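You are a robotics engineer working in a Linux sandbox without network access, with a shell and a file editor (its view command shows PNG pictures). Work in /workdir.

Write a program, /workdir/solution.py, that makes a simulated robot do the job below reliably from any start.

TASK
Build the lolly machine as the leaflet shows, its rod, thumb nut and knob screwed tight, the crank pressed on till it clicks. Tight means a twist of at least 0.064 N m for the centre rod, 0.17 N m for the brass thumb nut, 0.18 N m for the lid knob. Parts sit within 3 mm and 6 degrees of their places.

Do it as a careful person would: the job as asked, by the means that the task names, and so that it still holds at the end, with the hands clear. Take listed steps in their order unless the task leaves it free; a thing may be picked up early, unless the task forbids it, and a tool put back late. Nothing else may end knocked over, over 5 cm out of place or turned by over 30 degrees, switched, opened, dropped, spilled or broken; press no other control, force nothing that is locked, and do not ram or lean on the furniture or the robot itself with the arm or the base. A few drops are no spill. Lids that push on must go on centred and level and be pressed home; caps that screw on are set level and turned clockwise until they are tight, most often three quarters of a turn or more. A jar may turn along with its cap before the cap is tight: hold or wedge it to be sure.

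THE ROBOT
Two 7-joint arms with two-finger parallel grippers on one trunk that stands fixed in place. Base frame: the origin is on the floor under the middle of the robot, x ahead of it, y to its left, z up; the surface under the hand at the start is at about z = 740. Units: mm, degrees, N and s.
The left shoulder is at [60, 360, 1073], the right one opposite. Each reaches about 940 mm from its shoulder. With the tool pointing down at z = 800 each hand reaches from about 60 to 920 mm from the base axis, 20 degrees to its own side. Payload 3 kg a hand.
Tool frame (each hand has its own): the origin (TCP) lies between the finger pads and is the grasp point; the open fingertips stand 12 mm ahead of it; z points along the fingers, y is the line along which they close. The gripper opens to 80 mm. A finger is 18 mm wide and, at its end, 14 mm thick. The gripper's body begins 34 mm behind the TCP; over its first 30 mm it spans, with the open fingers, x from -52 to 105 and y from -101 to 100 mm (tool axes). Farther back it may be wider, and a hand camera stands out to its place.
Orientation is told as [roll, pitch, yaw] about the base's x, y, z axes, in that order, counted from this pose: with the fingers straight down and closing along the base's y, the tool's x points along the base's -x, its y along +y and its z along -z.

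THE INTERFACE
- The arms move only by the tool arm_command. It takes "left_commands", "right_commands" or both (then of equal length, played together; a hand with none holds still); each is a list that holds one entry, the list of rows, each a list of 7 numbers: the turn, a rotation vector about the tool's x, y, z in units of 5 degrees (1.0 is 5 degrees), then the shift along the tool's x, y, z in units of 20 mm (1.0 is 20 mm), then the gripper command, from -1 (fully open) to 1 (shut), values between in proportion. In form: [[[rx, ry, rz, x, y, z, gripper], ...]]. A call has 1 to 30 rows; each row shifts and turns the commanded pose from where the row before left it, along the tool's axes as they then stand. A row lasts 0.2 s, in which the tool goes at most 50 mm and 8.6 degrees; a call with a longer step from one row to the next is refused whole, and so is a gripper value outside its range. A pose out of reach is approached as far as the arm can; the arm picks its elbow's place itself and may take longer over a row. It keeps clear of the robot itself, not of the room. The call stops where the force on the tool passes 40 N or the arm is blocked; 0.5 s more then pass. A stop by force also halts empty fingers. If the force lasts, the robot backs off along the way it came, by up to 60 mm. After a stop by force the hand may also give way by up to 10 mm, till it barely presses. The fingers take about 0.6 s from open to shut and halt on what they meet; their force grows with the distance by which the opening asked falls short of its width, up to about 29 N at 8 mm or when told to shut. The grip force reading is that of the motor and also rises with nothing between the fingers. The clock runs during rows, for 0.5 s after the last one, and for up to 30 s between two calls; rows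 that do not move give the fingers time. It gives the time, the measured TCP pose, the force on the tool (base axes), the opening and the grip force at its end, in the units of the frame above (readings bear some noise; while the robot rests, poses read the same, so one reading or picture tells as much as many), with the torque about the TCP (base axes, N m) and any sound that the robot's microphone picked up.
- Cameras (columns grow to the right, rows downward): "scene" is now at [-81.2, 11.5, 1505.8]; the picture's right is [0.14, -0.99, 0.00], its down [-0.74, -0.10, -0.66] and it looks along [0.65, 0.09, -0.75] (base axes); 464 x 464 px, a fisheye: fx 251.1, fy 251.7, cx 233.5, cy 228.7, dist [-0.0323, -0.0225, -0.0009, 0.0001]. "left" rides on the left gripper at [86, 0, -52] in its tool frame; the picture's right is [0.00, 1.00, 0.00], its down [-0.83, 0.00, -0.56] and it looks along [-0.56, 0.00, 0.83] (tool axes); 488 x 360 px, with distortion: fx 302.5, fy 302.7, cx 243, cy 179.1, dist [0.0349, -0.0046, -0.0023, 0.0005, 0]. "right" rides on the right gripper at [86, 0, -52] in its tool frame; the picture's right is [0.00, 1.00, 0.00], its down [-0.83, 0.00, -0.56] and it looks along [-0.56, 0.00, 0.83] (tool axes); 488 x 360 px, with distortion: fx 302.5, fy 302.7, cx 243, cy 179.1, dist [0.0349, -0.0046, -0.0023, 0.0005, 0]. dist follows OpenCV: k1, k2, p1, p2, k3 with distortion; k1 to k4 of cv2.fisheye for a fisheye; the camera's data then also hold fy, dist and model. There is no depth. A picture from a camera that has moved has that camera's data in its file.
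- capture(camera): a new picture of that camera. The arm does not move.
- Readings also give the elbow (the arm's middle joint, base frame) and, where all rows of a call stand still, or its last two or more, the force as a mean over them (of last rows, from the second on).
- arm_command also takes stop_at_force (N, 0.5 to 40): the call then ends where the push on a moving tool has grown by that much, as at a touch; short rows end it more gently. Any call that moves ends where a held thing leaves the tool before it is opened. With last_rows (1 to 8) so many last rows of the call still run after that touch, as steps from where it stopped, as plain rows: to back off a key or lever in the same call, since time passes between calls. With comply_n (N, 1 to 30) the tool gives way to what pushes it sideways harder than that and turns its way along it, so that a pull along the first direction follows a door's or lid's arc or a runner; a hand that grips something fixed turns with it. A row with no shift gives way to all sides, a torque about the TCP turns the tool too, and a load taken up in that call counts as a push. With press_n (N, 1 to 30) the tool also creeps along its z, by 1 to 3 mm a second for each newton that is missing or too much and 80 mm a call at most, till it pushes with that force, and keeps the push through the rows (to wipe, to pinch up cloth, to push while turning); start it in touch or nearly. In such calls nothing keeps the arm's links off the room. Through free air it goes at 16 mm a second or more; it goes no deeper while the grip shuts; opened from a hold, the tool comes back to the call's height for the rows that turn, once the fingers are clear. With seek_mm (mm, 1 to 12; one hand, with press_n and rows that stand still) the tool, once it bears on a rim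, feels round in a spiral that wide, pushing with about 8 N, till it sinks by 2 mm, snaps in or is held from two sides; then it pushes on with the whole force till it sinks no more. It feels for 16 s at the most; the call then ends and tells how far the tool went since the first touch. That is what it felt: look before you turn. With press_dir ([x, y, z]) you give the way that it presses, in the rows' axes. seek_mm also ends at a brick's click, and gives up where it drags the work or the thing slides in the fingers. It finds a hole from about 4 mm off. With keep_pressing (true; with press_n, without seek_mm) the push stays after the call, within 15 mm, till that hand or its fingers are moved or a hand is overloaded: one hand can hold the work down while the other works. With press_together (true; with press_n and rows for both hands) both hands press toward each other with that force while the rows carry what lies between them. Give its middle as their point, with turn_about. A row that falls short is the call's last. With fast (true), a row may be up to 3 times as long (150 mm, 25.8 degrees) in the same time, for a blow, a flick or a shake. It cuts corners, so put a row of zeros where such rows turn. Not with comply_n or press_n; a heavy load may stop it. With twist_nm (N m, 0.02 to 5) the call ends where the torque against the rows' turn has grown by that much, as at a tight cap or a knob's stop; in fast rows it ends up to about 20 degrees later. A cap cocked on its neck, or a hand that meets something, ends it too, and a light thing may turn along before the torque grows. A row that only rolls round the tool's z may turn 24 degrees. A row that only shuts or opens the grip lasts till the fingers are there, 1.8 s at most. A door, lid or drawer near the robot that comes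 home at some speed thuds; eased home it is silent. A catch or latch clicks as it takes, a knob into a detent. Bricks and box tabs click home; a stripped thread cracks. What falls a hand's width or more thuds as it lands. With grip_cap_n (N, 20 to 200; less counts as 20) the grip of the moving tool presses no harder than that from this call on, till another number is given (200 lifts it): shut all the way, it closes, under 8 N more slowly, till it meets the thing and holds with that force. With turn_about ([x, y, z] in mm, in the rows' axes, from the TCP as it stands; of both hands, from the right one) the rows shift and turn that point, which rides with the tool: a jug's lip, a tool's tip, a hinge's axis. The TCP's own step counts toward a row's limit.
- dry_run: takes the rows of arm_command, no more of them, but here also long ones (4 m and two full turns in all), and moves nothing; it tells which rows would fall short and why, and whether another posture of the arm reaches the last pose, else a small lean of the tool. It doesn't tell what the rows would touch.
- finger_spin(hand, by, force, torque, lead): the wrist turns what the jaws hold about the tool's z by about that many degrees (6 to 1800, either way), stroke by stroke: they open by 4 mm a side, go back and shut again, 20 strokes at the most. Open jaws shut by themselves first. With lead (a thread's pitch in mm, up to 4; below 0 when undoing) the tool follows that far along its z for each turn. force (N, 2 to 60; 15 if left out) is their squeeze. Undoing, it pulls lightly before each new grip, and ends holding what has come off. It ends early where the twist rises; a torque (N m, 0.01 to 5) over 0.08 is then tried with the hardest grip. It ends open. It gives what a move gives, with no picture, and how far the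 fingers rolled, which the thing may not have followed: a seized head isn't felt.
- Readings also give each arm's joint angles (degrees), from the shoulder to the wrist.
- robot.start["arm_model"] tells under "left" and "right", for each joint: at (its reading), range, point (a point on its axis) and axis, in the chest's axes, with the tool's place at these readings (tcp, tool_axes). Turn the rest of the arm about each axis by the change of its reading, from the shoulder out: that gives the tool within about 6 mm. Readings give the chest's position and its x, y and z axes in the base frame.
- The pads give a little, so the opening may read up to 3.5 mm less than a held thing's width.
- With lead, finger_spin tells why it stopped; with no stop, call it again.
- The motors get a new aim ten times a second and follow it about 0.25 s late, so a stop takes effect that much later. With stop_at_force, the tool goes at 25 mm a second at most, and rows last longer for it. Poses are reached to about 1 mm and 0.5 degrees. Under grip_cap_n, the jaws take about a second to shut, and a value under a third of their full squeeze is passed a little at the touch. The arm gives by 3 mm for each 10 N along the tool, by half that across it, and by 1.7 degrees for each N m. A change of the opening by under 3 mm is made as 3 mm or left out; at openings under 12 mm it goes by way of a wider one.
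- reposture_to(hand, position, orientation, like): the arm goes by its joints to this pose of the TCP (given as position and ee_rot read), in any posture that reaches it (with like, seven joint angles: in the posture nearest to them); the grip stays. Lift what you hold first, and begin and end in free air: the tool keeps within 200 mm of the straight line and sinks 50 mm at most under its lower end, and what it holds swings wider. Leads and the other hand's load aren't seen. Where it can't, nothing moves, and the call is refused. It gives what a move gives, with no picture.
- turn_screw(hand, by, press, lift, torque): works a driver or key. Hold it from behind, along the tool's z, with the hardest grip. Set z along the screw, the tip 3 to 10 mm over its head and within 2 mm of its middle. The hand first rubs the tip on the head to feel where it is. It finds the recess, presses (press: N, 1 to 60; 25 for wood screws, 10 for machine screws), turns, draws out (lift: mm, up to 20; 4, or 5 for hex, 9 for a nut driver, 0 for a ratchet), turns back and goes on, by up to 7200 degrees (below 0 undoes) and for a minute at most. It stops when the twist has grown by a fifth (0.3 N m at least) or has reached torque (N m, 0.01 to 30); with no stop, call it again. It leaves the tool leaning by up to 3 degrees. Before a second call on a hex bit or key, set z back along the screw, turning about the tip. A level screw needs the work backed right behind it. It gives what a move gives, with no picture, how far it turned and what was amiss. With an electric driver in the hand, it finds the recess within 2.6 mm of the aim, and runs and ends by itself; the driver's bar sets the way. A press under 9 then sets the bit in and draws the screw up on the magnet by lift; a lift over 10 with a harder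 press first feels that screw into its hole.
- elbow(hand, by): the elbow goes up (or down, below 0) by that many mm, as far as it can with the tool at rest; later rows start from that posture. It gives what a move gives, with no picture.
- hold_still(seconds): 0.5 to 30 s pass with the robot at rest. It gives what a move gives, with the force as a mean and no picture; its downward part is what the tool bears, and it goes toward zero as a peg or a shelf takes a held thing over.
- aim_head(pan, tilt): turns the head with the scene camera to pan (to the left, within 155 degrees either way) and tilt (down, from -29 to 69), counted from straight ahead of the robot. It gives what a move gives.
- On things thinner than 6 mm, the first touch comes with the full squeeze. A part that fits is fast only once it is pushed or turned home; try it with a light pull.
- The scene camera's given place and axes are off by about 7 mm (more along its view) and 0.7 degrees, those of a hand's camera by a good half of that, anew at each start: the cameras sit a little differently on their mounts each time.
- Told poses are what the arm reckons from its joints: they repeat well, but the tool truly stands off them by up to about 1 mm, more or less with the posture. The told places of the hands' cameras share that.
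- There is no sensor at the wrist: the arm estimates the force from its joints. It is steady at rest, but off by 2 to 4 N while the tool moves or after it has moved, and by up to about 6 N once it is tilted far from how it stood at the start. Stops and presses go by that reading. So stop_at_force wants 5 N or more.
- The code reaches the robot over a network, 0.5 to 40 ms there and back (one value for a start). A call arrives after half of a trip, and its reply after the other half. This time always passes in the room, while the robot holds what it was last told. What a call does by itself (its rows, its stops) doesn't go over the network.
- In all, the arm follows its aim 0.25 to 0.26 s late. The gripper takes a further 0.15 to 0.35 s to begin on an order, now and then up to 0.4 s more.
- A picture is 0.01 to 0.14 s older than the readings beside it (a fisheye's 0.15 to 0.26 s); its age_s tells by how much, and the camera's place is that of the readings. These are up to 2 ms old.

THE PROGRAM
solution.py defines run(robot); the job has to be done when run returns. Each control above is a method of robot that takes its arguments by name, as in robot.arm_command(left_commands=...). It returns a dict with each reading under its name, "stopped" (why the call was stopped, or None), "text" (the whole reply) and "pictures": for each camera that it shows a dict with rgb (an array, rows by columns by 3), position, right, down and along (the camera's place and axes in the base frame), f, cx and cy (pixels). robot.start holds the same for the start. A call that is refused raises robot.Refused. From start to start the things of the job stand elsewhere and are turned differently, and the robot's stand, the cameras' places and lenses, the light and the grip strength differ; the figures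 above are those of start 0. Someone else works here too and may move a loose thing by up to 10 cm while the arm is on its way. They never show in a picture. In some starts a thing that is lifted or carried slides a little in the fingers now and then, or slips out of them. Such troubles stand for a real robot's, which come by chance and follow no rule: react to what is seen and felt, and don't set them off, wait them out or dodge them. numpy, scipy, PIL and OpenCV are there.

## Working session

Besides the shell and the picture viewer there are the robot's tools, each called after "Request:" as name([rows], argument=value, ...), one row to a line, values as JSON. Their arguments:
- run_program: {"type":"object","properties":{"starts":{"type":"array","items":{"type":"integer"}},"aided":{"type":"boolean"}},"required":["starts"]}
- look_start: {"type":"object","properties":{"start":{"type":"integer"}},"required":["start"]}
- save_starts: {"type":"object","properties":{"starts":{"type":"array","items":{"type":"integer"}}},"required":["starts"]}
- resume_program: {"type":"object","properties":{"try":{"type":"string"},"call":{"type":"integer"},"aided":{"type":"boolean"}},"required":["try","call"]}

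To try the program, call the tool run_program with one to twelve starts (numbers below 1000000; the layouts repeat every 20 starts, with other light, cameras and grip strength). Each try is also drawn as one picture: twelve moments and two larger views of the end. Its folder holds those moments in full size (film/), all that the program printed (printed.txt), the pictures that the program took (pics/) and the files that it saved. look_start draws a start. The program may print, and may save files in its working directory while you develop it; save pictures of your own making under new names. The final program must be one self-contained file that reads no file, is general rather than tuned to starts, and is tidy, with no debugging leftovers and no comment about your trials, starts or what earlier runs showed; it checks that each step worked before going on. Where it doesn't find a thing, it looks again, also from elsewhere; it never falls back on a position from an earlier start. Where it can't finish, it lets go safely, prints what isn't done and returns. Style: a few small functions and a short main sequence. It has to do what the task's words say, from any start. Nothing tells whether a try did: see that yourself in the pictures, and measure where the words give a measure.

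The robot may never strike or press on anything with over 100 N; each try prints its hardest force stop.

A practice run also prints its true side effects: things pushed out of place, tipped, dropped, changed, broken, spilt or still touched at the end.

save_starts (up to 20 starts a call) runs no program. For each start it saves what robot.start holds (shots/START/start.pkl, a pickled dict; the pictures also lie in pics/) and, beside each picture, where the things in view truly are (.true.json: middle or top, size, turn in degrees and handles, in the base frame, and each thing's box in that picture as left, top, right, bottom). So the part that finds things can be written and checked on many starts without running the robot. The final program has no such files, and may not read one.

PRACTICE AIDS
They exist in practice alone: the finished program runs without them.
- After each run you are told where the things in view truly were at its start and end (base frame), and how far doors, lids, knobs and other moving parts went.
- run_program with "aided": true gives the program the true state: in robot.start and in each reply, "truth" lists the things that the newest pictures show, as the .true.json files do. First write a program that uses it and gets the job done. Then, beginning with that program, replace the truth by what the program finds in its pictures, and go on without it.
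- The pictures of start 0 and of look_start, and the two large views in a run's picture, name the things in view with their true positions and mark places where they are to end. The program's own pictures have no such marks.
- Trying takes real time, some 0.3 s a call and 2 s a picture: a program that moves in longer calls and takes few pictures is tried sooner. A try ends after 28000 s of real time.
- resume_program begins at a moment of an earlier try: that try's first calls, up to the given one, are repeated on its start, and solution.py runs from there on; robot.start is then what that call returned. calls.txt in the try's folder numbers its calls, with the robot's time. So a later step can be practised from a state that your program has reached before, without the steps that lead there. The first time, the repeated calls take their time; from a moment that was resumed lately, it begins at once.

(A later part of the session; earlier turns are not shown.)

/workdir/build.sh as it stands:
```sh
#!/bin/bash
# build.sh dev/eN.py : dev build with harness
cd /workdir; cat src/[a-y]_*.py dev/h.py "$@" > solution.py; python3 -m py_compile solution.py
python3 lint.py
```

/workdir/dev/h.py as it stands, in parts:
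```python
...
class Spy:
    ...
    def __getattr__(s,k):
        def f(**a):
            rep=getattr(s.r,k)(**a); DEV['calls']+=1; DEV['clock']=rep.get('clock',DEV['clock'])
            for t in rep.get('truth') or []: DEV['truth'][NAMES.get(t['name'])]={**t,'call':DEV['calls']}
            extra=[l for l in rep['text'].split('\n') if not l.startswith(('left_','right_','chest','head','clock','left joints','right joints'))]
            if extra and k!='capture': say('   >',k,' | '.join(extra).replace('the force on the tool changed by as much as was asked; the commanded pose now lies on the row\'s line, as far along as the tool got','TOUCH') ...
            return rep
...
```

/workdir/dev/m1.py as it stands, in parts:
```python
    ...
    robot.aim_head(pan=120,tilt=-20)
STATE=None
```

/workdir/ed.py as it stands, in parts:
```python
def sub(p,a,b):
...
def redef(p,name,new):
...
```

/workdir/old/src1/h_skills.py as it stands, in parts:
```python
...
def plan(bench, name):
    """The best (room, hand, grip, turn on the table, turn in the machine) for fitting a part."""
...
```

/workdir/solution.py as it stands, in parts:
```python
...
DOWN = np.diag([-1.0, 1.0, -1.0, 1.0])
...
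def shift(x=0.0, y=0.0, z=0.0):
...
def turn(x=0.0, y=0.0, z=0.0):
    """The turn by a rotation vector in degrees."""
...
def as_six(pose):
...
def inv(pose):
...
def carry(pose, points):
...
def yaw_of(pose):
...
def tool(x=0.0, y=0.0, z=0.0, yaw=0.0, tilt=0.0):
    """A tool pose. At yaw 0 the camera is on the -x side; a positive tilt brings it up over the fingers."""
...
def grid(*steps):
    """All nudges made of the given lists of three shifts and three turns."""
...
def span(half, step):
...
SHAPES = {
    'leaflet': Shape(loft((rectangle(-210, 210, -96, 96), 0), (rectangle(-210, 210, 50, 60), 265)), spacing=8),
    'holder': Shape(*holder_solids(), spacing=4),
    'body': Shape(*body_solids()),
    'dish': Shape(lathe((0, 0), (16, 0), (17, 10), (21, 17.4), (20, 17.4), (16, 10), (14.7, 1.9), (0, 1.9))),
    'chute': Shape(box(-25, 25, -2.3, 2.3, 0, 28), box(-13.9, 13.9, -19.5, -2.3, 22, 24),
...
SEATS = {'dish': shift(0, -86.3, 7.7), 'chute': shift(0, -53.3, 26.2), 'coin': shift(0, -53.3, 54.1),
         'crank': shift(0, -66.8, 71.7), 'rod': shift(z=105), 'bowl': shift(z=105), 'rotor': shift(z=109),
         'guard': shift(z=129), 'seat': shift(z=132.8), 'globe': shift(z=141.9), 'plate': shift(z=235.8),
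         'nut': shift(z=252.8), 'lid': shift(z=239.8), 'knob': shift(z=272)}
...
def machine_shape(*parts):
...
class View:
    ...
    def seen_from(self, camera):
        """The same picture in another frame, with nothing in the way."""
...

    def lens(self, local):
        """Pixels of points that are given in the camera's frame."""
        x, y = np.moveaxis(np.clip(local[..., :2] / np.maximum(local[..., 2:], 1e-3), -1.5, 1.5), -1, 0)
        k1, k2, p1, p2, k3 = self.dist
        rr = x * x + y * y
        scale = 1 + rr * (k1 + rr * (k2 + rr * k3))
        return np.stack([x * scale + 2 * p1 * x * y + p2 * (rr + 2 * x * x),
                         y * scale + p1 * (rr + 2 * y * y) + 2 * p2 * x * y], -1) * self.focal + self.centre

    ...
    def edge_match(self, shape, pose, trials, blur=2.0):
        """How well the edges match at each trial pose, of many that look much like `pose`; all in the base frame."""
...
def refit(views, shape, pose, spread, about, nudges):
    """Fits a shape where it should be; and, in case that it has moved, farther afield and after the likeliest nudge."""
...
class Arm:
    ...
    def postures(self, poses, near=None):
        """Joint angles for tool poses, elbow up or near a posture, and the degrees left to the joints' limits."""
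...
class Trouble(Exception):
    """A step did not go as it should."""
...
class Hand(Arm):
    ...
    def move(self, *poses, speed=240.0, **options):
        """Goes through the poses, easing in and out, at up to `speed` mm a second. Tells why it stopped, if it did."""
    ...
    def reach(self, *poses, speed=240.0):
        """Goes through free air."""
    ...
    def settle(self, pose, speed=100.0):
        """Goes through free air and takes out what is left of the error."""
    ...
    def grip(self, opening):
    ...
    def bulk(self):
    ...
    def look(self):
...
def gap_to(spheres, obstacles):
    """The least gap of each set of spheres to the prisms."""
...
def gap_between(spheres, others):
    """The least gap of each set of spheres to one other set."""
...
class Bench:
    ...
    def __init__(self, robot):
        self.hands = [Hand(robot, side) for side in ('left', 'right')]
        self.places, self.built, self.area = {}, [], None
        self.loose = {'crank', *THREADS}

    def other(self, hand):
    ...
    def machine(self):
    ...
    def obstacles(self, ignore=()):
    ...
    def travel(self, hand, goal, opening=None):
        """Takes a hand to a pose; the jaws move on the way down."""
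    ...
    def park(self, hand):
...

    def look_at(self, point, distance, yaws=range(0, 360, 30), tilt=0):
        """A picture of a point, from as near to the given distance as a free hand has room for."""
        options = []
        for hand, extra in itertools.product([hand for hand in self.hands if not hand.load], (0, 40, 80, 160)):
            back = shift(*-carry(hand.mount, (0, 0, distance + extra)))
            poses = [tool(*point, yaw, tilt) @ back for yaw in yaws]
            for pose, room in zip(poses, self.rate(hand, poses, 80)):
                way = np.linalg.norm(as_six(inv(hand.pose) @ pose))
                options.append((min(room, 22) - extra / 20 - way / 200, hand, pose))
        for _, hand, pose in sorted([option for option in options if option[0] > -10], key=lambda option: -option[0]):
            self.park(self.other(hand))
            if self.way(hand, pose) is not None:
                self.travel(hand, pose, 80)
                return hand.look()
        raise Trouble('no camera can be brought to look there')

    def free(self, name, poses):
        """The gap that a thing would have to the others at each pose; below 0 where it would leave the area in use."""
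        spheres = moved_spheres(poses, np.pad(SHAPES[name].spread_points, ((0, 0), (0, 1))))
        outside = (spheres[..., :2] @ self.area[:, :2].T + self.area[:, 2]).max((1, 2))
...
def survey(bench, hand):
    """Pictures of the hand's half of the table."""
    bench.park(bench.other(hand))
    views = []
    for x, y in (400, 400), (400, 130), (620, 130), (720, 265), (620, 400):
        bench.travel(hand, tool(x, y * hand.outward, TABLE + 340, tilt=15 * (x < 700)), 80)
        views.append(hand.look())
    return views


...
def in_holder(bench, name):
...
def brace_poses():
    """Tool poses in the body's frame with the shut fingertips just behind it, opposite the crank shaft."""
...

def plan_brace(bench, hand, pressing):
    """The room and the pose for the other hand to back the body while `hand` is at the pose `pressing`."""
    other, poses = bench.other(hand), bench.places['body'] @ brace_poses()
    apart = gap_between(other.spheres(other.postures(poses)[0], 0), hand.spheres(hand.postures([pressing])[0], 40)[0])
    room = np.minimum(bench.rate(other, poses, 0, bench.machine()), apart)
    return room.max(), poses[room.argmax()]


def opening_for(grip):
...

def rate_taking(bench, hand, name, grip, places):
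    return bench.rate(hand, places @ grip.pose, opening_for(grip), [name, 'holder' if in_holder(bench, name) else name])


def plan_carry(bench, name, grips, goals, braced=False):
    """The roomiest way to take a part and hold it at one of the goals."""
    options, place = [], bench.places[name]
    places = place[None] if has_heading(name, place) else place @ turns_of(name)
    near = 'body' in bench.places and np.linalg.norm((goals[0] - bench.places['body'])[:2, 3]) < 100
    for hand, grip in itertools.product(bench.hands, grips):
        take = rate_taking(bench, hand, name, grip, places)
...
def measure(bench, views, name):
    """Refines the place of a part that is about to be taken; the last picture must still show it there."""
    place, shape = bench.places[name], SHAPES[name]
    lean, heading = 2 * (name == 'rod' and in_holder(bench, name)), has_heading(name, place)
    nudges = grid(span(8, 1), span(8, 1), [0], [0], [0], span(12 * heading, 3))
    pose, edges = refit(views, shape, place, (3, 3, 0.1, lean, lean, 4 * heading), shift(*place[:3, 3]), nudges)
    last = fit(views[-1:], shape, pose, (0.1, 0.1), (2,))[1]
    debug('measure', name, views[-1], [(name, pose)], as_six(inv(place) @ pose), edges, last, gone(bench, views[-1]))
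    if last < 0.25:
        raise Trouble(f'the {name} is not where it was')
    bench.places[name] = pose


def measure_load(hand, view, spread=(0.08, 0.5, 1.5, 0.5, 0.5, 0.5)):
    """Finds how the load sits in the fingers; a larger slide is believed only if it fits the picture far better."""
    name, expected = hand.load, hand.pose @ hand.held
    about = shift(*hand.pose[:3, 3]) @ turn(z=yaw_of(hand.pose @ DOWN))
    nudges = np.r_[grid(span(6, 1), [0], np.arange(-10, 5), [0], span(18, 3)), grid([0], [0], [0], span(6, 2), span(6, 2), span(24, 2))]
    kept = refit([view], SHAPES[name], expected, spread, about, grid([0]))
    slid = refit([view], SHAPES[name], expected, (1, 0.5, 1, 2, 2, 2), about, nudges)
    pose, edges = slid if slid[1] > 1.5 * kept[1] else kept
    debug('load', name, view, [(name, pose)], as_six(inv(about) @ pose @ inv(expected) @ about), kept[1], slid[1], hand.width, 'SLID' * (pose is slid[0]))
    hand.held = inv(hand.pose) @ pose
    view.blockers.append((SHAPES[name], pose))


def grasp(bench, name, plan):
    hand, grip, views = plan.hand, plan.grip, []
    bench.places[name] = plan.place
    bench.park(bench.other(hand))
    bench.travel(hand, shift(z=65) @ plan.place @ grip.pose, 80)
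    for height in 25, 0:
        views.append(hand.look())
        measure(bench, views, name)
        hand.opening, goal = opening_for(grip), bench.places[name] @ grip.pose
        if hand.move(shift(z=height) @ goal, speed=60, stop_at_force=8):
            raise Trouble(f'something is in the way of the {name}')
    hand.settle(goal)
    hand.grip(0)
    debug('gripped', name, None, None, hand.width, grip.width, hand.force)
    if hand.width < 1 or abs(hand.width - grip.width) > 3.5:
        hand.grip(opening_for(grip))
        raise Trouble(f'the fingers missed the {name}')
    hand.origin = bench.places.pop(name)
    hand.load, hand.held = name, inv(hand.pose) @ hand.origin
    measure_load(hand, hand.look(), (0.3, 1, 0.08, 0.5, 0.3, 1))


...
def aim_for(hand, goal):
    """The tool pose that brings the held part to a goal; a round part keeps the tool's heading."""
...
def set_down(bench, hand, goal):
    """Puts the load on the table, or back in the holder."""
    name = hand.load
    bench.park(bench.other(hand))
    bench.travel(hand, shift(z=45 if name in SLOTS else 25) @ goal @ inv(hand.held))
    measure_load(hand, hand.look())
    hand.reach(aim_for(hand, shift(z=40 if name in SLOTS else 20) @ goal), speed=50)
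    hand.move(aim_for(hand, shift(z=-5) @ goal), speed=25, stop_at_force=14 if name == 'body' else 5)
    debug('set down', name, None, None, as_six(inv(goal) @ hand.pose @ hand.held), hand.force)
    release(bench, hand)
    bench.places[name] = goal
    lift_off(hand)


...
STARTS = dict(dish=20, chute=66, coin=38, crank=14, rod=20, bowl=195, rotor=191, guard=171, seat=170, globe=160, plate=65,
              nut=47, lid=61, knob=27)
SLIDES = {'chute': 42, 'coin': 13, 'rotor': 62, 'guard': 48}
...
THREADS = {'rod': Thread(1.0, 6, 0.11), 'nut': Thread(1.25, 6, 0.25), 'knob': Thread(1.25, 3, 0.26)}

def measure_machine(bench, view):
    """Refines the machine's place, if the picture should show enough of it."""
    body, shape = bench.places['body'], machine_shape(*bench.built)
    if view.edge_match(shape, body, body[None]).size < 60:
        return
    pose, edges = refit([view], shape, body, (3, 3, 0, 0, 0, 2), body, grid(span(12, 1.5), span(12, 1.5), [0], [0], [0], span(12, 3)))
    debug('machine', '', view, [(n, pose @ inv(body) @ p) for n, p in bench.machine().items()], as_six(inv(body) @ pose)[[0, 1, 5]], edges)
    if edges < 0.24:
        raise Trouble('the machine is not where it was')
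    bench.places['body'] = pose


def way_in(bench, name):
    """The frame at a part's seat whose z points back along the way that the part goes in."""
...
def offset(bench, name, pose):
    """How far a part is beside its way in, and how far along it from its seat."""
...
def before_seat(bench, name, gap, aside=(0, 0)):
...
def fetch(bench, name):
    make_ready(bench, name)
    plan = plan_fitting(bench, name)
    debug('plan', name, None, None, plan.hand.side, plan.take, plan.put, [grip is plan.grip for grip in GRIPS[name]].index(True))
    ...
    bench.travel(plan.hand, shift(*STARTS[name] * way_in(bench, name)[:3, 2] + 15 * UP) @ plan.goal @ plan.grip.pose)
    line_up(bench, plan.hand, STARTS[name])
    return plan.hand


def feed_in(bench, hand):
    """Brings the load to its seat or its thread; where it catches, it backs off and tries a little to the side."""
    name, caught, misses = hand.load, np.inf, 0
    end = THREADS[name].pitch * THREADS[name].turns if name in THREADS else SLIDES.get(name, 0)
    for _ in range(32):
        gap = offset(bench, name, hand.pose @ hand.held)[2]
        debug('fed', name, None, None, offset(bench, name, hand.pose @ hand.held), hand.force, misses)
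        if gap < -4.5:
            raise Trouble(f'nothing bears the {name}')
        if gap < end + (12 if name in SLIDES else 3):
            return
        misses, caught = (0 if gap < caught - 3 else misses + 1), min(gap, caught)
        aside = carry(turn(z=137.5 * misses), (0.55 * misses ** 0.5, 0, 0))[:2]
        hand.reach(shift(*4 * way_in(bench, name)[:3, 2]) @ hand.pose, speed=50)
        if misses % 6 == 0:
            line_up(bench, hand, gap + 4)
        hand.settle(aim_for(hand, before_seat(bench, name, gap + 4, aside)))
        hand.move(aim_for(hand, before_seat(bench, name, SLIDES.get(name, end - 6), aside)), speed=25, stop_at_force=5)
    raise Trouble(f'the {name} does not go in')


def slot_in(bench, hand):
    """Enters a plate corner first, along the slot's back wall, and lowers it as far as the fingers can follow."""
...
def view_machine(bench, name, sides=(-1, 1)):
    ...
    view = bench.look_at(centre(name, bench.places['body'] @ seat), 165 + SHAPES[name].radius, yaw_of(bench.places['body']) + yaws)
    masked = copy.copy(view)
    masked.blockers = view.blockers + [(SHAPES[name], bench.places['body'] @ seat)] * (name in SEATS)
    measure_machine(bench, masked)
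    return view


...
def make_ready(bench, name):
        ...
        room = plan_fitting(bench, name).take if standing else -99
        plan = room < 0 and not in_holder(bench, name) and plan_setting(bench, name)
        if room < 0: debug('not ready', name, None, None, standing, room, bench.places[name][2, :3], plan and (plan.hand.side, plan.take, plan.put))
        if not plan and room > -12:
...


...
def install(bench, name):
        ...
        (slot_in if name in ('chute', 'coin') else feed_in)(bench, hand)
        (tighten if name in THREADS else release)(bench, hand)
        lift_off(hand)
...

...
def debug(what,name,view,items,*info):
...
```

```bash
cd /workdir && cat > tmp/e1.py <<'EOF'
from ed import *
sub('d','''    def lens(self, local):''','''    def behind(self, *blockers):
        """The same picture with more (shape, pose) things in the way."""
        twin = copy.copy(self)
        twin.blockers = [*self.blockers, *blockers]
        return twin

    def lens(self, local):''')
redef('g','look_at','''
    def look_at(self, point, distance, yaws=range(0, 360, 30), tilt=0):
        """A picture of a point, from as near to the given distance as a free hand has room for."""
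        options = []
        for hand, extra in itertools.product([hand for hand in self.hands if not hand.load], (0, 40, 80, 160)):
            back = shift(*-carry(hand.mount, (0, 0, distance + extra)))
            poses = [tool(*point, yaw, tilt) @ back for yaw in yaws]
            beside = self.other(hand).bulk() if self.other(hand).load else None
            for pose, room in zip(poses, self.rate(hand, poses, 80, beside=beside)):
                way = np.linalg.norm(as_six(inv(hand.pose) @ pose))
                options.append((min(room, 22) - extra / 20 - way / 200, hand, pose))
        for _, hand, pose in sorted([option for option in options if option[0] > -10], key=lambda option: -option[0]):
            if not self.other(hand).load:
                self.park(self.other(hand))
            if self.way(hand, pose) is not None:
                self.travel(hand, pose, 80)
                return hand.look()
        raise Trouble('no camera can be brought to look there')
''')
redef('g','rate','''
    def rate(self, hand, poses, opening, ignore=(), beside=None):
        """How much room, in mm or degrees, the arm has at each tool pose and on its way down to it."""
        poses = np.array(poses)
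        joints, slack = hand.postures(poses)
        spheres = hand.spheres(joints, opening)
        room = np.min([slack, hand.postures(shift(z=130) @ poses, joints)[1], 12 + abs(joints[:, 5]),
                       gap_to(spheres, self.obstacles(ignore))], 0)
        return room if beside is None else np.minimum(room, gap_between(spheres, beside))
''')
redef('j','plan_brace','''
def plan_brace(bench, hand, pressing):
    """The room and the pose for the other hand to back the body while `hand` is at the pose `pressing`."""
    poses = bench.places['body'] @ brace_poses()
    room = bench.rate(bench.other(hand), poses, 0, bench.machine(), hand.spheres(hand.postures([pressing])[0], 40)[0])
    return room.max(), poses[room.argmax()]
''')
redef('j','rate_taking','''
def rate_taking(bench, hand, name, grip, places):
    """The room for a grip at each of a part's places; a grip like one that has failed counts as cramped."""
    poses = places @ grip.pose
    room = bench.rate(hand, poses, opening_for(grip), [name, 'holder' if in_holder(bench, name) else name])
    for failed in bench.failed_grips:
        alike = (abs(poses - failed) < (0.3, 0.3, 0.3, 3)).all((1, 2))
        room = np.where(alike, np.minimum(room, 8) - 6, room)
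    return room
''')
sub('g',"self.places, self.built, self.area = {}, [], None","self.places, self.built, self.failed_grips, self.area = {}, [], [], None")
sub('k',"lean, heading = 2 * (name","lean, heading = 0.03 * (name")
redef('k','measure_load','''
def measure_load(hand, views, spread=(0.08, 0.5, 1.5, 0.5, 0.5, 0.5)):
    """Finds how the load sits in the fingers; one picture is believed about a larger slide only if that fits far better."""
    name, expected = hand.load, hand.pose @ hand.held
    about = shift(*hand.pose[:3, 3]) @ turn(z=yaw_of(hand.pose @ DOWN))
    nudges = np.r_[grid(span(6, 1), [0], np.arange(-10, 5), [0], span(18, 3)), grid([0], [0], [0], span(6, 2), span(6, 2), span(24, 2))]
    kept = refit(views, SHAPES[name], expected, spread, about, grid([0]))
    slid = refit(views, SHAPES[name], expected, (1, 0.5, 1, 2, 2, 2), about, nudges)
    pose, edges = slid if slid[1] > kept[1] * (1.5 if len(views) == 1 else 1) else kept
    for view in views: debug('load', name, view, [(name, pose)], as_six(inv(about) @ pose @ inv(expected) @ about), kept[1], slid[1], hand.width, 'SLID' * (pose is slid[0] and len(views) == 1))
    hand.held = inv(hand.pose) @ pose
''')
sub('k',"measure_load(hand, hand.look(), (0.3","measure_load(hand, [hand.look()], (0.3")
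sub('k',"measure_load(hand, hand.look())","measure_load(hand, [hand.look()])")
sub('k','''        if hand.move(shift(z=height) @ goal, speed=60, stop_at_force=8):
            raise Trouble(f'something is in the way of the {name}')
    hand.settle(goal)
    hand.grip(0)
''','''        if hand.move(shift(z=height) @ goal, speed=60, stop_at_force=8) and hand.pose[2, 3] > goal[2, 3] + 2:
            bench.failed_grips.append(goal)
            raise Trouble(f'something is in the way of the {name}')
    hand.settle(shift(z=1) @ hand.pose if hand.stopped else goal)
    hand.grip(0)
''')
sub('k','''        hand.grip(opening_for(grip))
''','''        hand.grip(opening_for(grip))
        bench.failed_grips.append(goal)
''')
redef('l','measure_machine','''
def measure_machine(bench, view):
    """The machine's place as a picture has it, if that should show enough of it."""
    body, shape = bench.places['body'], machine_shape(*bench.built)
    if view.edge_match(shape, body, body[None]).size < 60:
        return body
    pose, edges = refit([view], shape, body, (3, 3, 0, 0, 0, 2), body, grid(span(12, 1.5), span(12, 1.5), [0], [0], [0], span(12, 3)))
    debug('machine', '', view, [(n, pose @ inv(body) @ p) for n, p in bench.machine().items()], as_six(inv(body) @ pose)[[0, 1, 5]], edges)
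    if edges < 0.24:
        raise Trouble('the machine is not where it was')
    return pose
''')
redef('l','line_up','''
def side_view(bench, hand):
    """The other hand's picture of the load, across the first camera's line of sight and placed by the machine in it."""
    pose, body = hand.pose @ hand.held, bench.places['body']
    view = bench.look_at(pose[:3, 3], 230, yaw_of(hand.pose @ DOWN) + np.outer((-1, 1), 90 + span(45, 15)).ravel(), -40)
    seen = measure_machine(bench, view.behind((SHAPES[hand.load], pose)))
    return view.seen_from(body @ inv(seen) @ view.camera).behind(*view.blockers, (machine_shape(*bench.built), body))


def line_up(bench, hand, gap, from_side=False):
    """Holds the load at a gap from its seat, going by pictures that show both."""
    view = hand.look()
    measure_load(hand, [view])
    bench.places['body'] = measure_machine(bench, view.behind((SHAPES[hand.load], hand.pose @ hand.held)))
    if from_side or hand.load == 'rod':
        measure_load(hand, [view, side_view(bench, hand)])
    hand.settle(aim_for(hand, before_seat(bench, hand.load, gap)))
''')
sub('l',"    line_up(bench, plan.hand, STARTS[name])\n","    if name != 'rod':\n        line_up(bench, plan.hand, STARTS[name])\n")
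redef('l','feed_in','''
def feed_in(bench, hand):
    """Brings the load to its seat or its thread; where it catches, it backs off and tries a little to the side."""
    name, caught, misses = hand.load, np.inf, 0
    end = THREADS[name].pitch * THREADS[name].turns if name in THREADS else SLIDES.get(name, 0)
    for peck in range(32):
        gap = offset(bench, name, hand.pose @ hand.held)[2]
        debug('fed', name, None, None, offset(bench, name, hand.pose @ hand.held), hand.force, misses)
        missed = peck and gap < end - 4.5
        if not missed and gap < end + (12 if name in SLIDES else 3):
            return
        misses, caught = (0, np.inf) if missed else (0, gap) if gap < caught - 3 else (misses + 1, min(gap, caught))
        aside = carry(turn(z=137.5 * misses), (0.55 * misses ** 0.5, 0, 0))[:2]
        back = STARTS[name] if missed else min(gap + 4, STARTS[name])
        hand.reach(shift(*(back - gap) * way_in(bench, name)[:3, 2]) @ hand.pose, speed=50)
        if misses % 6 == 0:
            line_up(bench, hand, back, (missed or misses) and name != 'crank')
        hand.settle(aim_for(hand, before_seat(bench, name, back, aside)))
        goal = aim_for(hand, before_seat(bench, name, SLIDES.get(name, end - 6), aside))
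        hand.move(goal, speed=12 if misses or name in THREADS else 25, stop_at_force=5)
    raise Trouble(f'the {name} does not go in')
''')
sub('l','''    masked = copy.copy(view)
    masked.blockers = view.blockers + [(SHAPES[name], bench.places['body'] @ seat)] * (name in SEATS)
    measure_machine(bench, masked)
''','''    bench.places['body'] = measure_machine(bench, view.behind((SHAPES[name], bench.places['body'] @ seat)) if name in SEATS else view)
''')
sub('l','''        (tighten if name''','''        bench.park(bench.other(hand))
        (tighten if name''')
sub('l',"plan = room < 0 and not","plan = room < -3 and not")
sub('l',"if room < 0: debug","if room < -3: debug")
EOF
python3 - < tmp/e1.py && ./build.sh dev/m1.py && sed -i "s/^STATE=None/STATE='036_start#\/crank.pkl'/" solution.py
```

```text
(no output)
```

Request:
resume_program(try="036_start110", call=484, aided=true)

```text
start 110: the program ran to its end; ended at 1696 s after 614 calls; force stops 1, the hardest at 61 N; side effects: none; picture: runs/037_start110/film.png
truly, at the start (base frame, mm): lolly machine body middle [811.0, 85.0, 798.0], turned 84.0 degrees; catch dish middle [444.0, 173.0, 749.0], turned -175.0 degrees; chute plate middle [638.0, 326.0, 752.0], turned -82.0 degrees; coin mechanism middle [409.0, 381.0, 771.0], turned -103.0 degrees; feed bowl middle [556.0, 163.0, 757.0], turned -90.0 degrees; portion rotor middle [448.0, 19.0, 750.0], turned 118.0 degrees; rotor guard middle [626.0, 54.0, 749.0], turned -148.0 degrees; globe seat middle [834.0, -76.0, 748.0], turned 23.0 degrees; clear globe middle [684.0, -270.0, 790.0], turned 107.0 degrees; globe top plate middle [411.0, -76.0, 749.0], turned 95.0 degrees; domed lid middle [672.0, -103.0, 756.0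], turned 150.0 degrees; crank handle middle [655.0, 393.0, 748.0], turned -62.0 degrees; centre rod middle [398.0, 296.0, 838.0], turned -103.0 degrees; timber parts holder middle [420.0, 389.0, 757.0], turned -103.0 degrees; lolly machine leaflet middle [882.0, 468.0, 873.0], turned -89.0 degrees
truly, at the end (base frame, mm): lolly machine body middle [681.0, 198.0, 798.0], turned -135.0 degrees; chute plate middle [684.0, 353.0, 751.0], turned -111.0 degrees; crank handle middle [655.0, 393.0, 748.0], turned -62.0 degrees; lolly machine leaflet middle [882.0, 468.0, 873.0], turned -89.0 degrees
```

```bash
cd /workdir && head -30 runs/037_start110/log.txt | cut -c1-170; grep -n "SAVED" runs/033_start101/log.txt runs/034_start106/log.txt
```

```text
[484 0s] plan rod  left 8.25 46.66 0
[485 624s]    > arm_command stops so far: 1, the hardest at 61 N
[486 625s]    > arm_command stops so far: 1, the hardest at 61 N
[487 631s]    > arm_command stops so far: 1, the hardest at 61 N
[488 631s]    > arm_command stops so far: 1, the hardest at 61 N
[489 632s]    > arm_command stops so far: 1, the hardest at 61 N
[490 632s] measure rod d001 [-0.58 -0.35 -0.    0.   -0.   -0.  ] 0.6 0.6 []
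[491 634s]    > arm_command stops so far: 1, the hardest at 61 N
[492 635s]    > arm_command stops so far: 1, the hardest at 61 N
[493 635s] measure rod d002 [-0.25 -0.01 -0.02  0.01 -0.   -0.  ] 0.63 0.6 []
[494 637s]    > arm_command stops so far: 1, the hardest at 61 N
[495 637s]    > arm_command stops so far: 1, the hardest at 61 N
[496 638s]    > arm_command stops so far: 1, the hardest at 61 N
[497 639s]    > arm_command stops so far: 1, the hardest at 61 N
[498 640s]    > arm_command stops so far: 1, the hardest at 61 N
[499 641s]    > arm_command stops so far: 1, the hardest at 61 N
[499 641s] gripped rod  7.6 7.5 [ 0.3  0.2 -0.1]
[500 641s]    > arm_command stops so far: 1, the hardest at 61 N
[501 641s] load rod d003 [ 0.18  0.48  0.01 -0.28 -0.18  0.02] 0.57 0.61 7.6 
[502 643s]    > arm_command stops so far: 1, the hardest at 61 N
[503 649s]    > arm_command stops so far: 1, the hardest at 61 N
[504 650s]    > arm_command stops so far: 1, the hardest at 61 N
[504 650s] fed rod  [-0.01 -0.41 34.4 ] [-0.4  0.2 -1. ] 0
[505 651s]    > arm_command stops so far: 1, the hardest at 61 N
[506 652s]    > arm_command stops so far: 1, the hardest at 61 N
[507 652s] load rod d004 [ 0.   -0.45  0.2   0.02 -0.09  0.01] 0.7 0.7 7.6 
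[507 652s] machine  d005 [ 1.64 -2.62  0.53] 0.61
[508 657s]    > arm_command stops so far: 1, the hardest at 61 N
[509 658s]    > arm_command stops so far: 1, the hardest at 61 N
[510 659s]    > arm_command stops so far: 1, the hardest at 61 N
runs/033_start101/log.txt:21:[59 76s] SAVED survey
runs/033_start101/log.txt:35:[85 138s] SAVED body
runs/033_start101/log.txt:54:[122 182s] SAVED dish
runs/033_start101/log.txt:72:[170 232s] SAVED chute
runs/033_start101/log.txt:90:[216 278s] SAVED coin
runs/033_start101/log.txt:120:[269 342s] SAVED crank
runs/033_start101/log.txt:156:[331 554s] SAVED rod
runs/033_start101/log.txt:175:[370 610s] SAVED bowl
runs/033_start101/log.txt:206:[419 676s] SAVED rotor
runs/033_start101/log.txt:234:[469 727s] SAVED guard
runs/033_start101/log.txt:253:[509 784s] SAVED seat
runs/033_start101/log.txt:272:[548 837s] SAVED globe
runs/033_start101/log.txt:282:[566 863s] SAVED trouble
runs/034_start106/log.txt:24:[71 90s] SAVED survey
runs/034_start106/log.txt:39:[97 146s] SAVED body
runs/034_start106/log.txt:58:[127 182s] SAVED dish
runs/034_start106/log.txt:76:[176 240s] SAVED chute
runs/034_start106/log.txt:94:[220 283s] SAVED coin
runs/034_start106/log.txt:139:[309 400s] SAVED crank
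runs/034_start106/log.txt:170:[368 612s] SAVED rod
runs/034_start106/log.txt:189:[406 666s] SAVED bowl
runs/034_start106/log.txt:207:[443 717s] SAVED rotor
runs/034_start106/log.txt:230:[481 760s] SAVED guard
runs/034_start106/log.txt:249:[515 802s] SAVED seat
runs/034_start106/log.txt:278:[566 861s] SAVED globe
runs/034_start106/log.txt:297:[603 905s] SAVED plate
runs/034_start106/log.txt:362:[707 1196s] SAVED trouble
```

View /workdir/runs/037_start110/film.png

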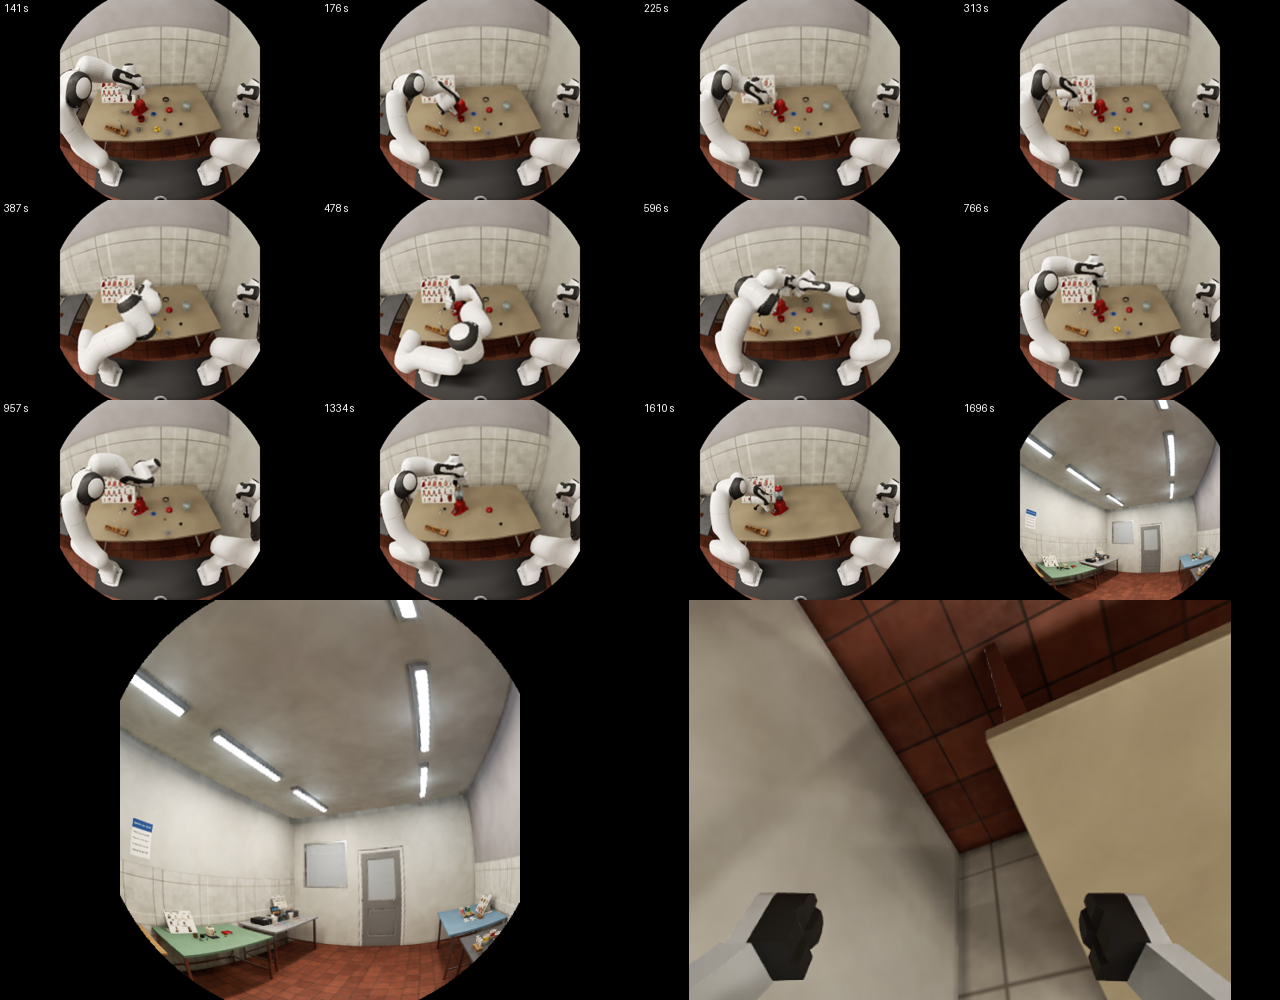

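```bash
cd /workdir && sed -i "s/'left joints','right joints'))/'left joints','right joints','stops so far'))/" dev/h.py && grep -v "arm_command stops so far" runs/037_start110/log.txt | sed 's/ | stops so far.*//' | sed -n '8,200p' | grep -v -e "measure " -e "hold_still" -e SAVED | cut -c1-150
```

```text
[507 652s] machine  d005 [ 1.64 -2.62  0.53] 0.61
[511 659s] machine  d006 [ 0.75 -0.2  -0.17] 0.57
[511 659s] load rod d007 [ 0.29 -0.07 -0.07  0.07  0.39  0.6 ] 0.78 0.79 7.6 
[511 659s] load rod d008 [ 0.29 -0.07 -0.07  0.07  0.39  0.6 ] 0.78 0.79 7.6 
[517 665s] fed rod  [ 0.12 -0.29  6.23] [-0.7 -0.1  2. ] 0
[520 712s]    > finger_spin stops so far: 1, the hardest at 61 N | fingers rolled: 720.0 | strokes: 5
[520 712s] spun rod  [  0.4   -0.2    4.03   0.06   0.43 163.4 ] -174.1
[526 766s]    > finger_spin stops so far: 1, the hardest at 61 N | fingers rolled: 720.0 | strokes: 5
[526 766s] spun rod  [ -0.3   -0.2    1.93   1.14  -0.17 162.7 ] -173.0
[530 818s]    > finger_spin stops so far: 1, the hardest at 61 N | fingers rolled: 720.0 | strokes: 5
[530 818s] spun rod  [ -0.5   -0.2    0.03   0.85  -0.13 162.3 ] -172.8
[536 844s]    > finger_spin stops so far: 1, the hardest at 61 N | fingers rolled: 2.0 | strokes: 2 | stopped: the twist at the wrist rose to the torq
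[536 844s] spun rod  [ -0.2   -0.2    1.13   0.03   0.1  -29.3 ] -11.4
[539 857s]    > finger_spin stops so far: 1, the hardest at 61 N | fingers rolled: 2.0 | strokes: 2 | stopped: the twist at the wrist rose to the torq
[539 857s] spun rod  [  0.1   -0.2    1.13   0.     0.   -34.1 ] -16.1
[545 863s] machine  d009 [ 1.02 -0.64 -0.23] 0.61
[545 863s] inspect rod d010 [ 0.    0.01  0.69  0.05 -0.09  0.  ] 0.69
[545 863s] TRUTH body [ -1.36 -26.5   58.  ] yaw 0.34 tilt 0 [  0. 117.] @ 545
[545 863s] TRUTH rod [ -1.52   0.37 197.  ] yaw -150.66 tilt 0 [105. 289.] @ 545
[546 865s] plan bowl  left 43.62 63.96 0
[559 879s] gripped bowl  5.1 3.5 [ 1.6 -1.3  0.9]
[561 880s] load bowl d013 [ 0.41 -1.38 -0.01  0.17 -0.04 -2.57] 0.62 0.61 5.1 
[566 886s] load bowl d014 [ 0.01  0.03 -0.1   0.14  0.1  -0.08] 0.59 0.59 5.1 
[566 886s] machine  d015 [-1.47  0.6  -0.22] 0.52
[570 890s] fed bowl  [  0.26   0.58 195.12] [ 1.3 -1.1 -0.5] 0
[573 891s] load bowl d016 [ 0.   -0.    0.01  0.05  0.06 -0.04] 0.59 0.6 5.1 
[573 891s] machine  d017 [-0.22 -0.23 -0.13] 0.5
[582 901s] fed bowl  [ -0.5    0.93 125.55] [ 0.8 -1.3  0.4] 0
[585 902s] load bowl d018 [-0.   -0.02  0.1   0.05 -0.05 -0.02] 0.59 0.58 5.1 
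[585 902s] machine  d019 [ 0.45 -0.04  0.06] 0.46
[594 914s] fed bowl  [-0.65 -0.11  0.12] [ 1.5 -1.2  0.9] 0
[600 922s] machine  d020 [-1.15  3.06  0.51] 0.5
[600 922s] inspect bowl d021 [-0.02 -0.05 -0.75  0.4  -0.45  0.  ] 0.71
[600 922s] TRUTH body [ -0.53 -27.07  58.  ] yaw 0.12 tilt 0 [  0. 117.] @ 600
[600 922s] TRUTH bowl [ -0.58  -0.2  121.  ] yaw 26.12 tilt 0 [105. 138.] @ 600
[601 924s] plan rotor  left 42.99 63.07 0
[611 939s] gripped rotor  20.9 22 [-2.   0.1  3.6]
[613 940s] load rotor d024 [-0.26 -0.18  0.01 -0.05  0.1   0.04] 0.6 0.72 20.9 
[619 951s] load rotor d025 [-0.01  0.09  0.66 -0.09  0.14  0.02] 0.69 0.77 20.7 
[619 951s] machine  d026 [-0.58 -0.29 -0.14] 0.59
[623 954s] fed rotor  [  0.11  -0.67 191.76] [ 2.6 -0.8  0.9] 0
[626 956s] load rotor d027 [-0.01  0.02  0.06 -0.07  0.01  0.02] 0.7 0.78 20.7 
[626 956s] machine  d028 [-0.01 -0.05 -0.02] 0.56
[635 968s] fed rotor  [-0.01  0.32 61.73] [ 1.2 -1.7  0.4] 0
[641 975s] machine  d029 [0.23 0.06 0.1 ] 0.59
[641 975s] inspect rotor d030 [ 0.   -0.    0.09  0.11  0.04  0.  ] 0.81
[641 975s] TRUTH body [ -0.14 -26.8   58.  ] yaw 0.19 tilt 0 [  0. 117.] @ 641
[641 975s] TRUTH rotor [ -0.23   0.07 119.  ] yaw 71.19 tilt 0 [109. 129.] @ 641
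[642 976s] plan guard  left 35.98 64.55 0
[652 989s] gripped guard  20.9 22 [ 1.6 -0.7  0.7]
[654 989s] load guard d033 [-0.31 -0.14  0.    0.21  0.1   0.06] 0.47 0.67 20.9 
[659 996s] load guard d034 [-0.04 -0.06  0.65 -0.02  0.41  0.  ] 0.66 0.67 20.9 
[659 996s] machine  d035 [-0.28 -0.2   0.04] 0.58
[661 998s] fed guard  [  0.18  -0.04 171.24] [ 0.7 -0.8  1.8] 0
[664 1000s] load guard d036 [-0.01  0.    0.08 -0.03  0.11 -0.01] 0.68 0.67 20.9 
[664 1000s] machine  d037 [-0.14 -0.08 -0.22] 0.55
[673 1009s] fed guard  [ -0.47   0.1  102.42] [ 1.3 -1.3  1. ] 0
[676 1011s] load guard d038 [-0.    0.08 -0.04 -0.09 -0.01 -0.01] 0.56 0.55 20.9 
[676 1011s] machine  d039 [-0.01  0.72  0.1 ] 0.53
[681 1017s] fed guard  [ 0.06 -0.01 48.08] [ 0.5 -1.   1.9] 0
[687 1024s] machine  d040 [ 0.49 -0.31  0.1 ] 0.55
[687 1024s] inspect guard d041 [ 0.02 -0.06 -0.13  0.13 -0.26  0.  ] 0.73
[687 1024s] TRUTH body [ -0.2  -26.92  58.  ] yaw 0.17 tilt 0 [  0. 117.] @ 687
[687 1024s] TRUTH guard [ -0.28  -0.05 137.  ] yaw -42.83 tilt 0 [129. 146.] @ 687
[688 1025s] plan seat  right 25.47 30.53 0
[703 1047s] gripped seat  1.8 3 [0.4 1.2 1.3]
[705 1048s] load seat d044 [ 0.25 -0.11 -0.    0.34 -0.   -1.62] 0.6 0.59 1.8 
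[711 1060s] load seat d045 [ 0.01 -0.13 -0.5   0.35 -0.14 -0.3 ] 0.57 0.57 1.6 
[711 1060s] machine  d046 [ 0.58 -0.29  0.12] 0.55
[715 1064s] fed seat  [ -0.64  -0.38 169.71] [ 0.2 -1.4  0.9] 0
[718 1066s] load seat d047 [-0.   -0.08 -0.45  0.32  0.01 -0.04] 0.56 0.56 1.6 
[718 1066s] machine  d048 [-0.05 -0.21  0.26] 0.52
[728 1080s] fed seat  [-1.33 -0.26 -0.48] [ 0.4 -0.8  2. ] 0
[736 1095s] machine  d049 [-0.47  0.26 -0.28] 0.64
[736 1095s] inspect seat d050 [-0.18  0.02 -0.06  0.17 -0.42 -0.  ] 0.5
[736 1095s] TRUTH body [ -0.32 -26.68  58.  ] yaw 0.07 tilt 0 [  0. 117.] @ 736
[736 1095s] TRUTH seat [ -1.76   0.19 141.  ] yaw -84.93 tilt 0 [133. 149.] @ 736
[737 1096s] plan globe  right 63.65 37.08 0
[752 1116s] gripped globe  59.1 60 [-1.   1.1  3.1]
[754 1117s] load globe d053 [ 0.74  0.05  0.02  0.28 -0.18  0.37] 0.65 0.68 59.1 
[759 1124s] load globe d054 [-0.04  0.01 -0.07 -0.11  0.66 -0.05] 0.39 0.57 58.9 
[759 1124s] machine  d055 [-0.82  0.37  0.24] 0.49
[763 1128s] fed globe  [  0.17  -0.74 160.6 ] [0.3 0.7 0.2] 0
[766 1130s] load globe d056 [-0.03  0.1   0.14 -0.23  0.06 -0.04] 0.4 0.58 58.9 
[766 1130s] machine  d057 [-0.74 -0.59  0.7 ] 0.47
[776 1144s] fed globe  [ 1.16 -1.94  0.34] [-0.6  1.   2.4] 0
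[784 1159s] machine  d058 [ 1.53  0.16 -0.97] 0.58
[784 1159s] inspect globe d059 [ 0.02 -0.01 -0.24  0.54  0.35  0.  ] 0.44
[784 1159s] TRUTH body [ -0.27 -26.64  58.  ] yaw 0.11 tilt 0 [  0. 117.] @ 784
[784 1159s] TRUTH globe [ -0.32  -1.19 192.  ] yaw -23.89 tilt 0 [142. 242.] @ 784
[785 1161s] plan plate  left 35.28 48.59 0
[789 1169s] TROUBLE the plate is not where it was  [0. 0. 0.]
[790 1169s] NOW plate [495.0, -110.0, 749.0] 97.0 0 @ 790
[795 1178s] machine  d061 [ 0.21  0.3  -0.02] 0.53
[799 1185s] search plate d062 1.62
[807 1194s] closer plate d063 1.74
[807 1194s] closer plate d064 1.74
[807 1194s] plan plate  left 44.74 48.54 0
[819 1209s] gripped plate  20.7 22 [1.4 0.7 0.5]
[821 1210s] load plate d067 [-0.18  0.05  0.05  0.06 -0.34  0.01] 0.67 0.71 20.7 
[826 1218s] load plate d068 [-0.04  0.    0.04  0.08 -0.1  -0.  ] 0.59 0.61 19.8 
[826 1218s] machine  d069 [ 0.18 -0.26 -0.06] 0.52
[828 1220s] fed plate  [-0.25  0.   65.11] [1.3 0.8 0.9] 0
[831 1221s] load plate d070 [-0.05 -0.03  0.06  0.13 -0.06 -0.01] 0.62 0.61 19.8 
[831 1221s] machine  d071 [-0.1   0.24  0.06] 0.52
[840 1232s] fed plate  [ 0.04 -0.31  0.47] [1.1 0.  0.3] 0
[846 1237s] machine  d072 [ 0.34 -0.16  0.03] 0.48
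[846 1237s] inspect plate d073 [-0.01  0.01  0.38 -0.36  0.01 -0.  ] 0.65
[846 1237s] TRUTH body [ -0.91 -26.76  58.  ] yaw 0.09 tilt 0 [  0. 117.] @ 846
[846 1237s] TRUTH plate [ -0.24  -0.6  244.  ] yaw -38.91 tilt 0 [236. 253.] @ 846
[847 1239s] plan nut  left 44.57 47.36 0
[860 1255s] gripped nut  23.0 23 [-0.1  1.5  1.8]
[862 1256s] load nut d076 [ 0.69 -1.5   0.08  0.09 -0.01 -0.18] 0.5 0.74 23.0 
[867 1265s] load nut d077 [ 0.    0.03  0.16 -0.03 -0.24  0.  ] 0.71 0.76 22.5 
[867 1265s] machine  d078 [-0.38  0.37  0.38] 0.59
[871 1269s] fed nut  [ 0.44  0.04 46.56] [ 0.7  0.1 -0.2] 0
[874 1270s] load nut d079 [-0.    0.   -0.   -0.04 -0.21  0.  ] 0.72 0.76 22.5 
[874 1270s] machine  d080 [-0.1   0.12  0.11] 0.58
[883 1280s] fed nut  [-0.2   0.81 34.36] [ 0.5  1.1 -0.3] 0
[886 1281s] load nut d081 [-0.    0.01 -0.01 -0.02 -0.2   0.  ] 0.71 0.74 22.3 
[886 1281s] machine  d082 [ 0.15 -0.13 -0.65] 0.6
[891 1286s] fed nut  [-0.37  0.52 34.85] [1.3 0.8 0.5] 0
[895 1292s] fed nut  [-0.34  0.37  7.25] [0.4 0.8 2. ] 1
[896 1334s]    > finger_spin stops so far: 1, the hardest at 61 N | fingers rolled: 720.0 | strokes: 5
[896 1334s] spun nut  [  1.2    0.     5.05   0.15  -1.04 164.7 ] -168.8
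[902 1388s]    > finger_spin stops so far: 1, the hardest at 61 N | fingers rolled: 720.0 | strokes: 5
[902 1388s] spun nut  [  0.1    0.1    3.15   0.33  -0.78 163.9 ] -170.1
[905 1440s]    > finger_spin stops so far: 1, the hardest at 61 N | fingers rolled: 720.0 | strokes: 5
[905 1440s] spun nut  [  0.1    0.3    0.25   0.53  -0.37 163.9 ] -170.4
[911 1456s]    > finger_spin stops so far: 1, the hardest at 61 N | fingers rolled: 1.0 | strokes: 2 | stopped: the twist at the wrist rose to the tor
[911 1456s] spun nut  [ -0.2    0.3   -0.05  -0.19  -0.24 155.7 ] -178.1
[917 1473s]    > finger_spin stops so far: 1, the hardest at 61 N | fingers rolled: 1.0 | strokes: 2 | stopped: the twist at the wrist rose to the tor
[917 1473s] spun nut  [  0.3    0.    -0.65   0.06   0.27 153.1 ] -180.7
[923 1479s] machine  d083 [-0.15 -0.6   1.35] 0.62
[923 1479s] inspect nut d084 [ 0.01  0.02 -0.6  -0.07  0.1  -0.  ] 0.54
[923 1479s] TRUTH body [ -0.98 -26.51  58.  ] yaw -1.1 tilt 0 [  0. 117.] @ 923
[923 1479s] TRUTH nut [ -0.46   0.36 260.  ] yaw -5.1 tilt 0 [253. 267.] @ 923
[924 1481s] plan lid  left 25.7 49.13 0
[934 1495s] gripped lid  67.4 68 [-0.1  1.   2. ]
[936 1496s] load lid d087 [-0.12 -0.1   0.01  0.25  0.01 -0.06] 0.55 0.74 67.4 
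[941 1502s] load lid d088 [-0.06 -0.11  0.1   0.01  0.2  -0.03] 0.66 0.72 67.4 
[941 1502s] machine  d089 [-0.34  0.88 -0.82] 0.55
[943 1505s] fed lid  [ 0.11 -0.15 60.88] [ 0.3  1.  -0.4] 0
[946 1506s] load lid d090 [-0.06 -0.01  0.04  0.02  0.13 -0.02] 0.65 0.76 67.4 
[946 1506s] machine  d091 [ 0.22 -0.12 -0.09] 0.51
[955 1516s] fed lid  [0.22 0.46 2.02] [1.2 0.2 0.5] 0
[961 1521s] machine  d092 [ 0.3  -0.19 -0.31] 0.52
[961 1521s] inspect lid d093 [ 0.03  0.02  0.35 -0.02  0.08  0.  ] 0.45
[961 1521s] TRUTH body [ -0.58 -27.08  58.  ] yaw 0.13 tilt 0 [  0. 117.] @ 961
[961 1521s] TRUTH lid [  0.06   0.5  257.  ] yaw -57.87 tilt 2 [239. 275.] @ 961
[962 1523s] plan knob  left 46.65 43.84 0
[975 1537s] gripped knob  26.9 28 [1.3 0.2 0.1]
[977 1538s] load knob d096 [ 1.21 -0.23  0.91  0.52 -1.57 -0.05] 0.12 0.36 26.9 SLID
[979 1542s]    > arm_command heard: thud
[979 1542s] TROUBLE the knob slipped out of the fingers  [ 604.79  -61.69 1074.99]
[980 1542s] NOW knob [994.0, 335.0, 754.0] 39.0 80 @ 980
```

```bash
cd /workdir && grep -v "arm_command stops so far" runs/037_start110/log.txt | sed 's/ | stops so far.*//' | sed -n '201,300p' | grep -v -e "hold_still" -e SAVED | cut -c1-150; python3 show.py 037_start110 3 1 7 8 96 93 97 59
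```

```text
[984 1547s] machine  d097 [-0.65 -0.36  0.07] 0.58
[988 1552s] search knob d098 0.35
[992 1556s] search knob d099 0.48
[998 1569s] search knob d100 0
[1002 1573s] search knob d101 1.07
[1012 1592s] closer knob d102 1.12
[1012 1592s] closer knob d103 1.12
[1012 1592s] plan knob  left 20.17 43.84 0
[1016 1600s] measure knob d104 [0.09 0.57 0.   0.   0.   0.  ] 0.36 0.36 []
[1019 1602s] measure knob d105 [ 0.78 -0.74  0.    0.    0.    0.  ] 0.34 0.33 []
[1025 1608s] gripped knob  32.4 28 [ 0.3 -0.1  6.1]
[1026 1610s] TROUBLE the fingers missed the knob  [0. 0. 0.]
[1027 1610s] NOW knob [1026.0, 346.0, 753.0] -161.0 86 @ 983
[1031 1614s] machine  d106 [ 0.26 -0.07 -0.03] 0.6
[1035 1620s] search knob d107 1.22
[1043 1630s] closer knob d108 1.22
[1043 1630s] closer knob d109 1.22
[1043 1630s] plan knob  left 17.12 43.9 0
[1047 1634s] measure knob d110 [ 0.8  0.6 -0.   0.   0.   0. ] 0.35 0.36 []
[1050 1637s] measure knob d111 [ 0.33 -0.02  0.    0.    0.    0.  ] 0.3 0.23 []
[1050 1637s] TROUBLE the knob is not where it was  [0. 0. 0.]
[1051 1637s] NOW knob [1026.0, 346.0, 753.0] -161.0 86 @ 983
[1055 1643s] machine  d112 [-0.11 -0.17  0.03] 0.58
[1059 1648s] search knob d113 1.2
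[1067 1660s] closer knob d114 1.19
[1067 1660s] closer knob d115 1.19
[1067 1660s] plan knob  left 16.72 43.93 0
[1071 1664s] measure knob d116 [0.77 0.03 0.   0.   0.   0.  ] 0.35 0.31 []
[1074 1667s] measure knob d117 [0.1 0.2 0.  0.  0.  0. ] 0.28 0.23 []
[1074 1667s] TROUBLE the knob is not where it was  [0. 0. 0.]
[1075 1667s] NOW knob [1026.0, 346.0, 753.0] -161.0 86 @ 983
[1079 1674s] machine  d118 [ 0.05 -0.24  0.02] 0.56
[1083 1679s] search knob d119 1.15
[1091 1690s] closer knob d120 1.18
[1091 1690s] closer knob d121 1.18
[1091 1690s] not ready knob  False -99 [0. 1. 0.] None
[1091 1690s] FAILED the knob lies so that no hand can take it
[1094 1693s] snap  d122
[1096 1694s] snap  d123
[1097 1694s] TRUTH knob [-348.84  112.92   13.  ] yaw -25.97 tilt 86 [-6. 32.] @ 983
```

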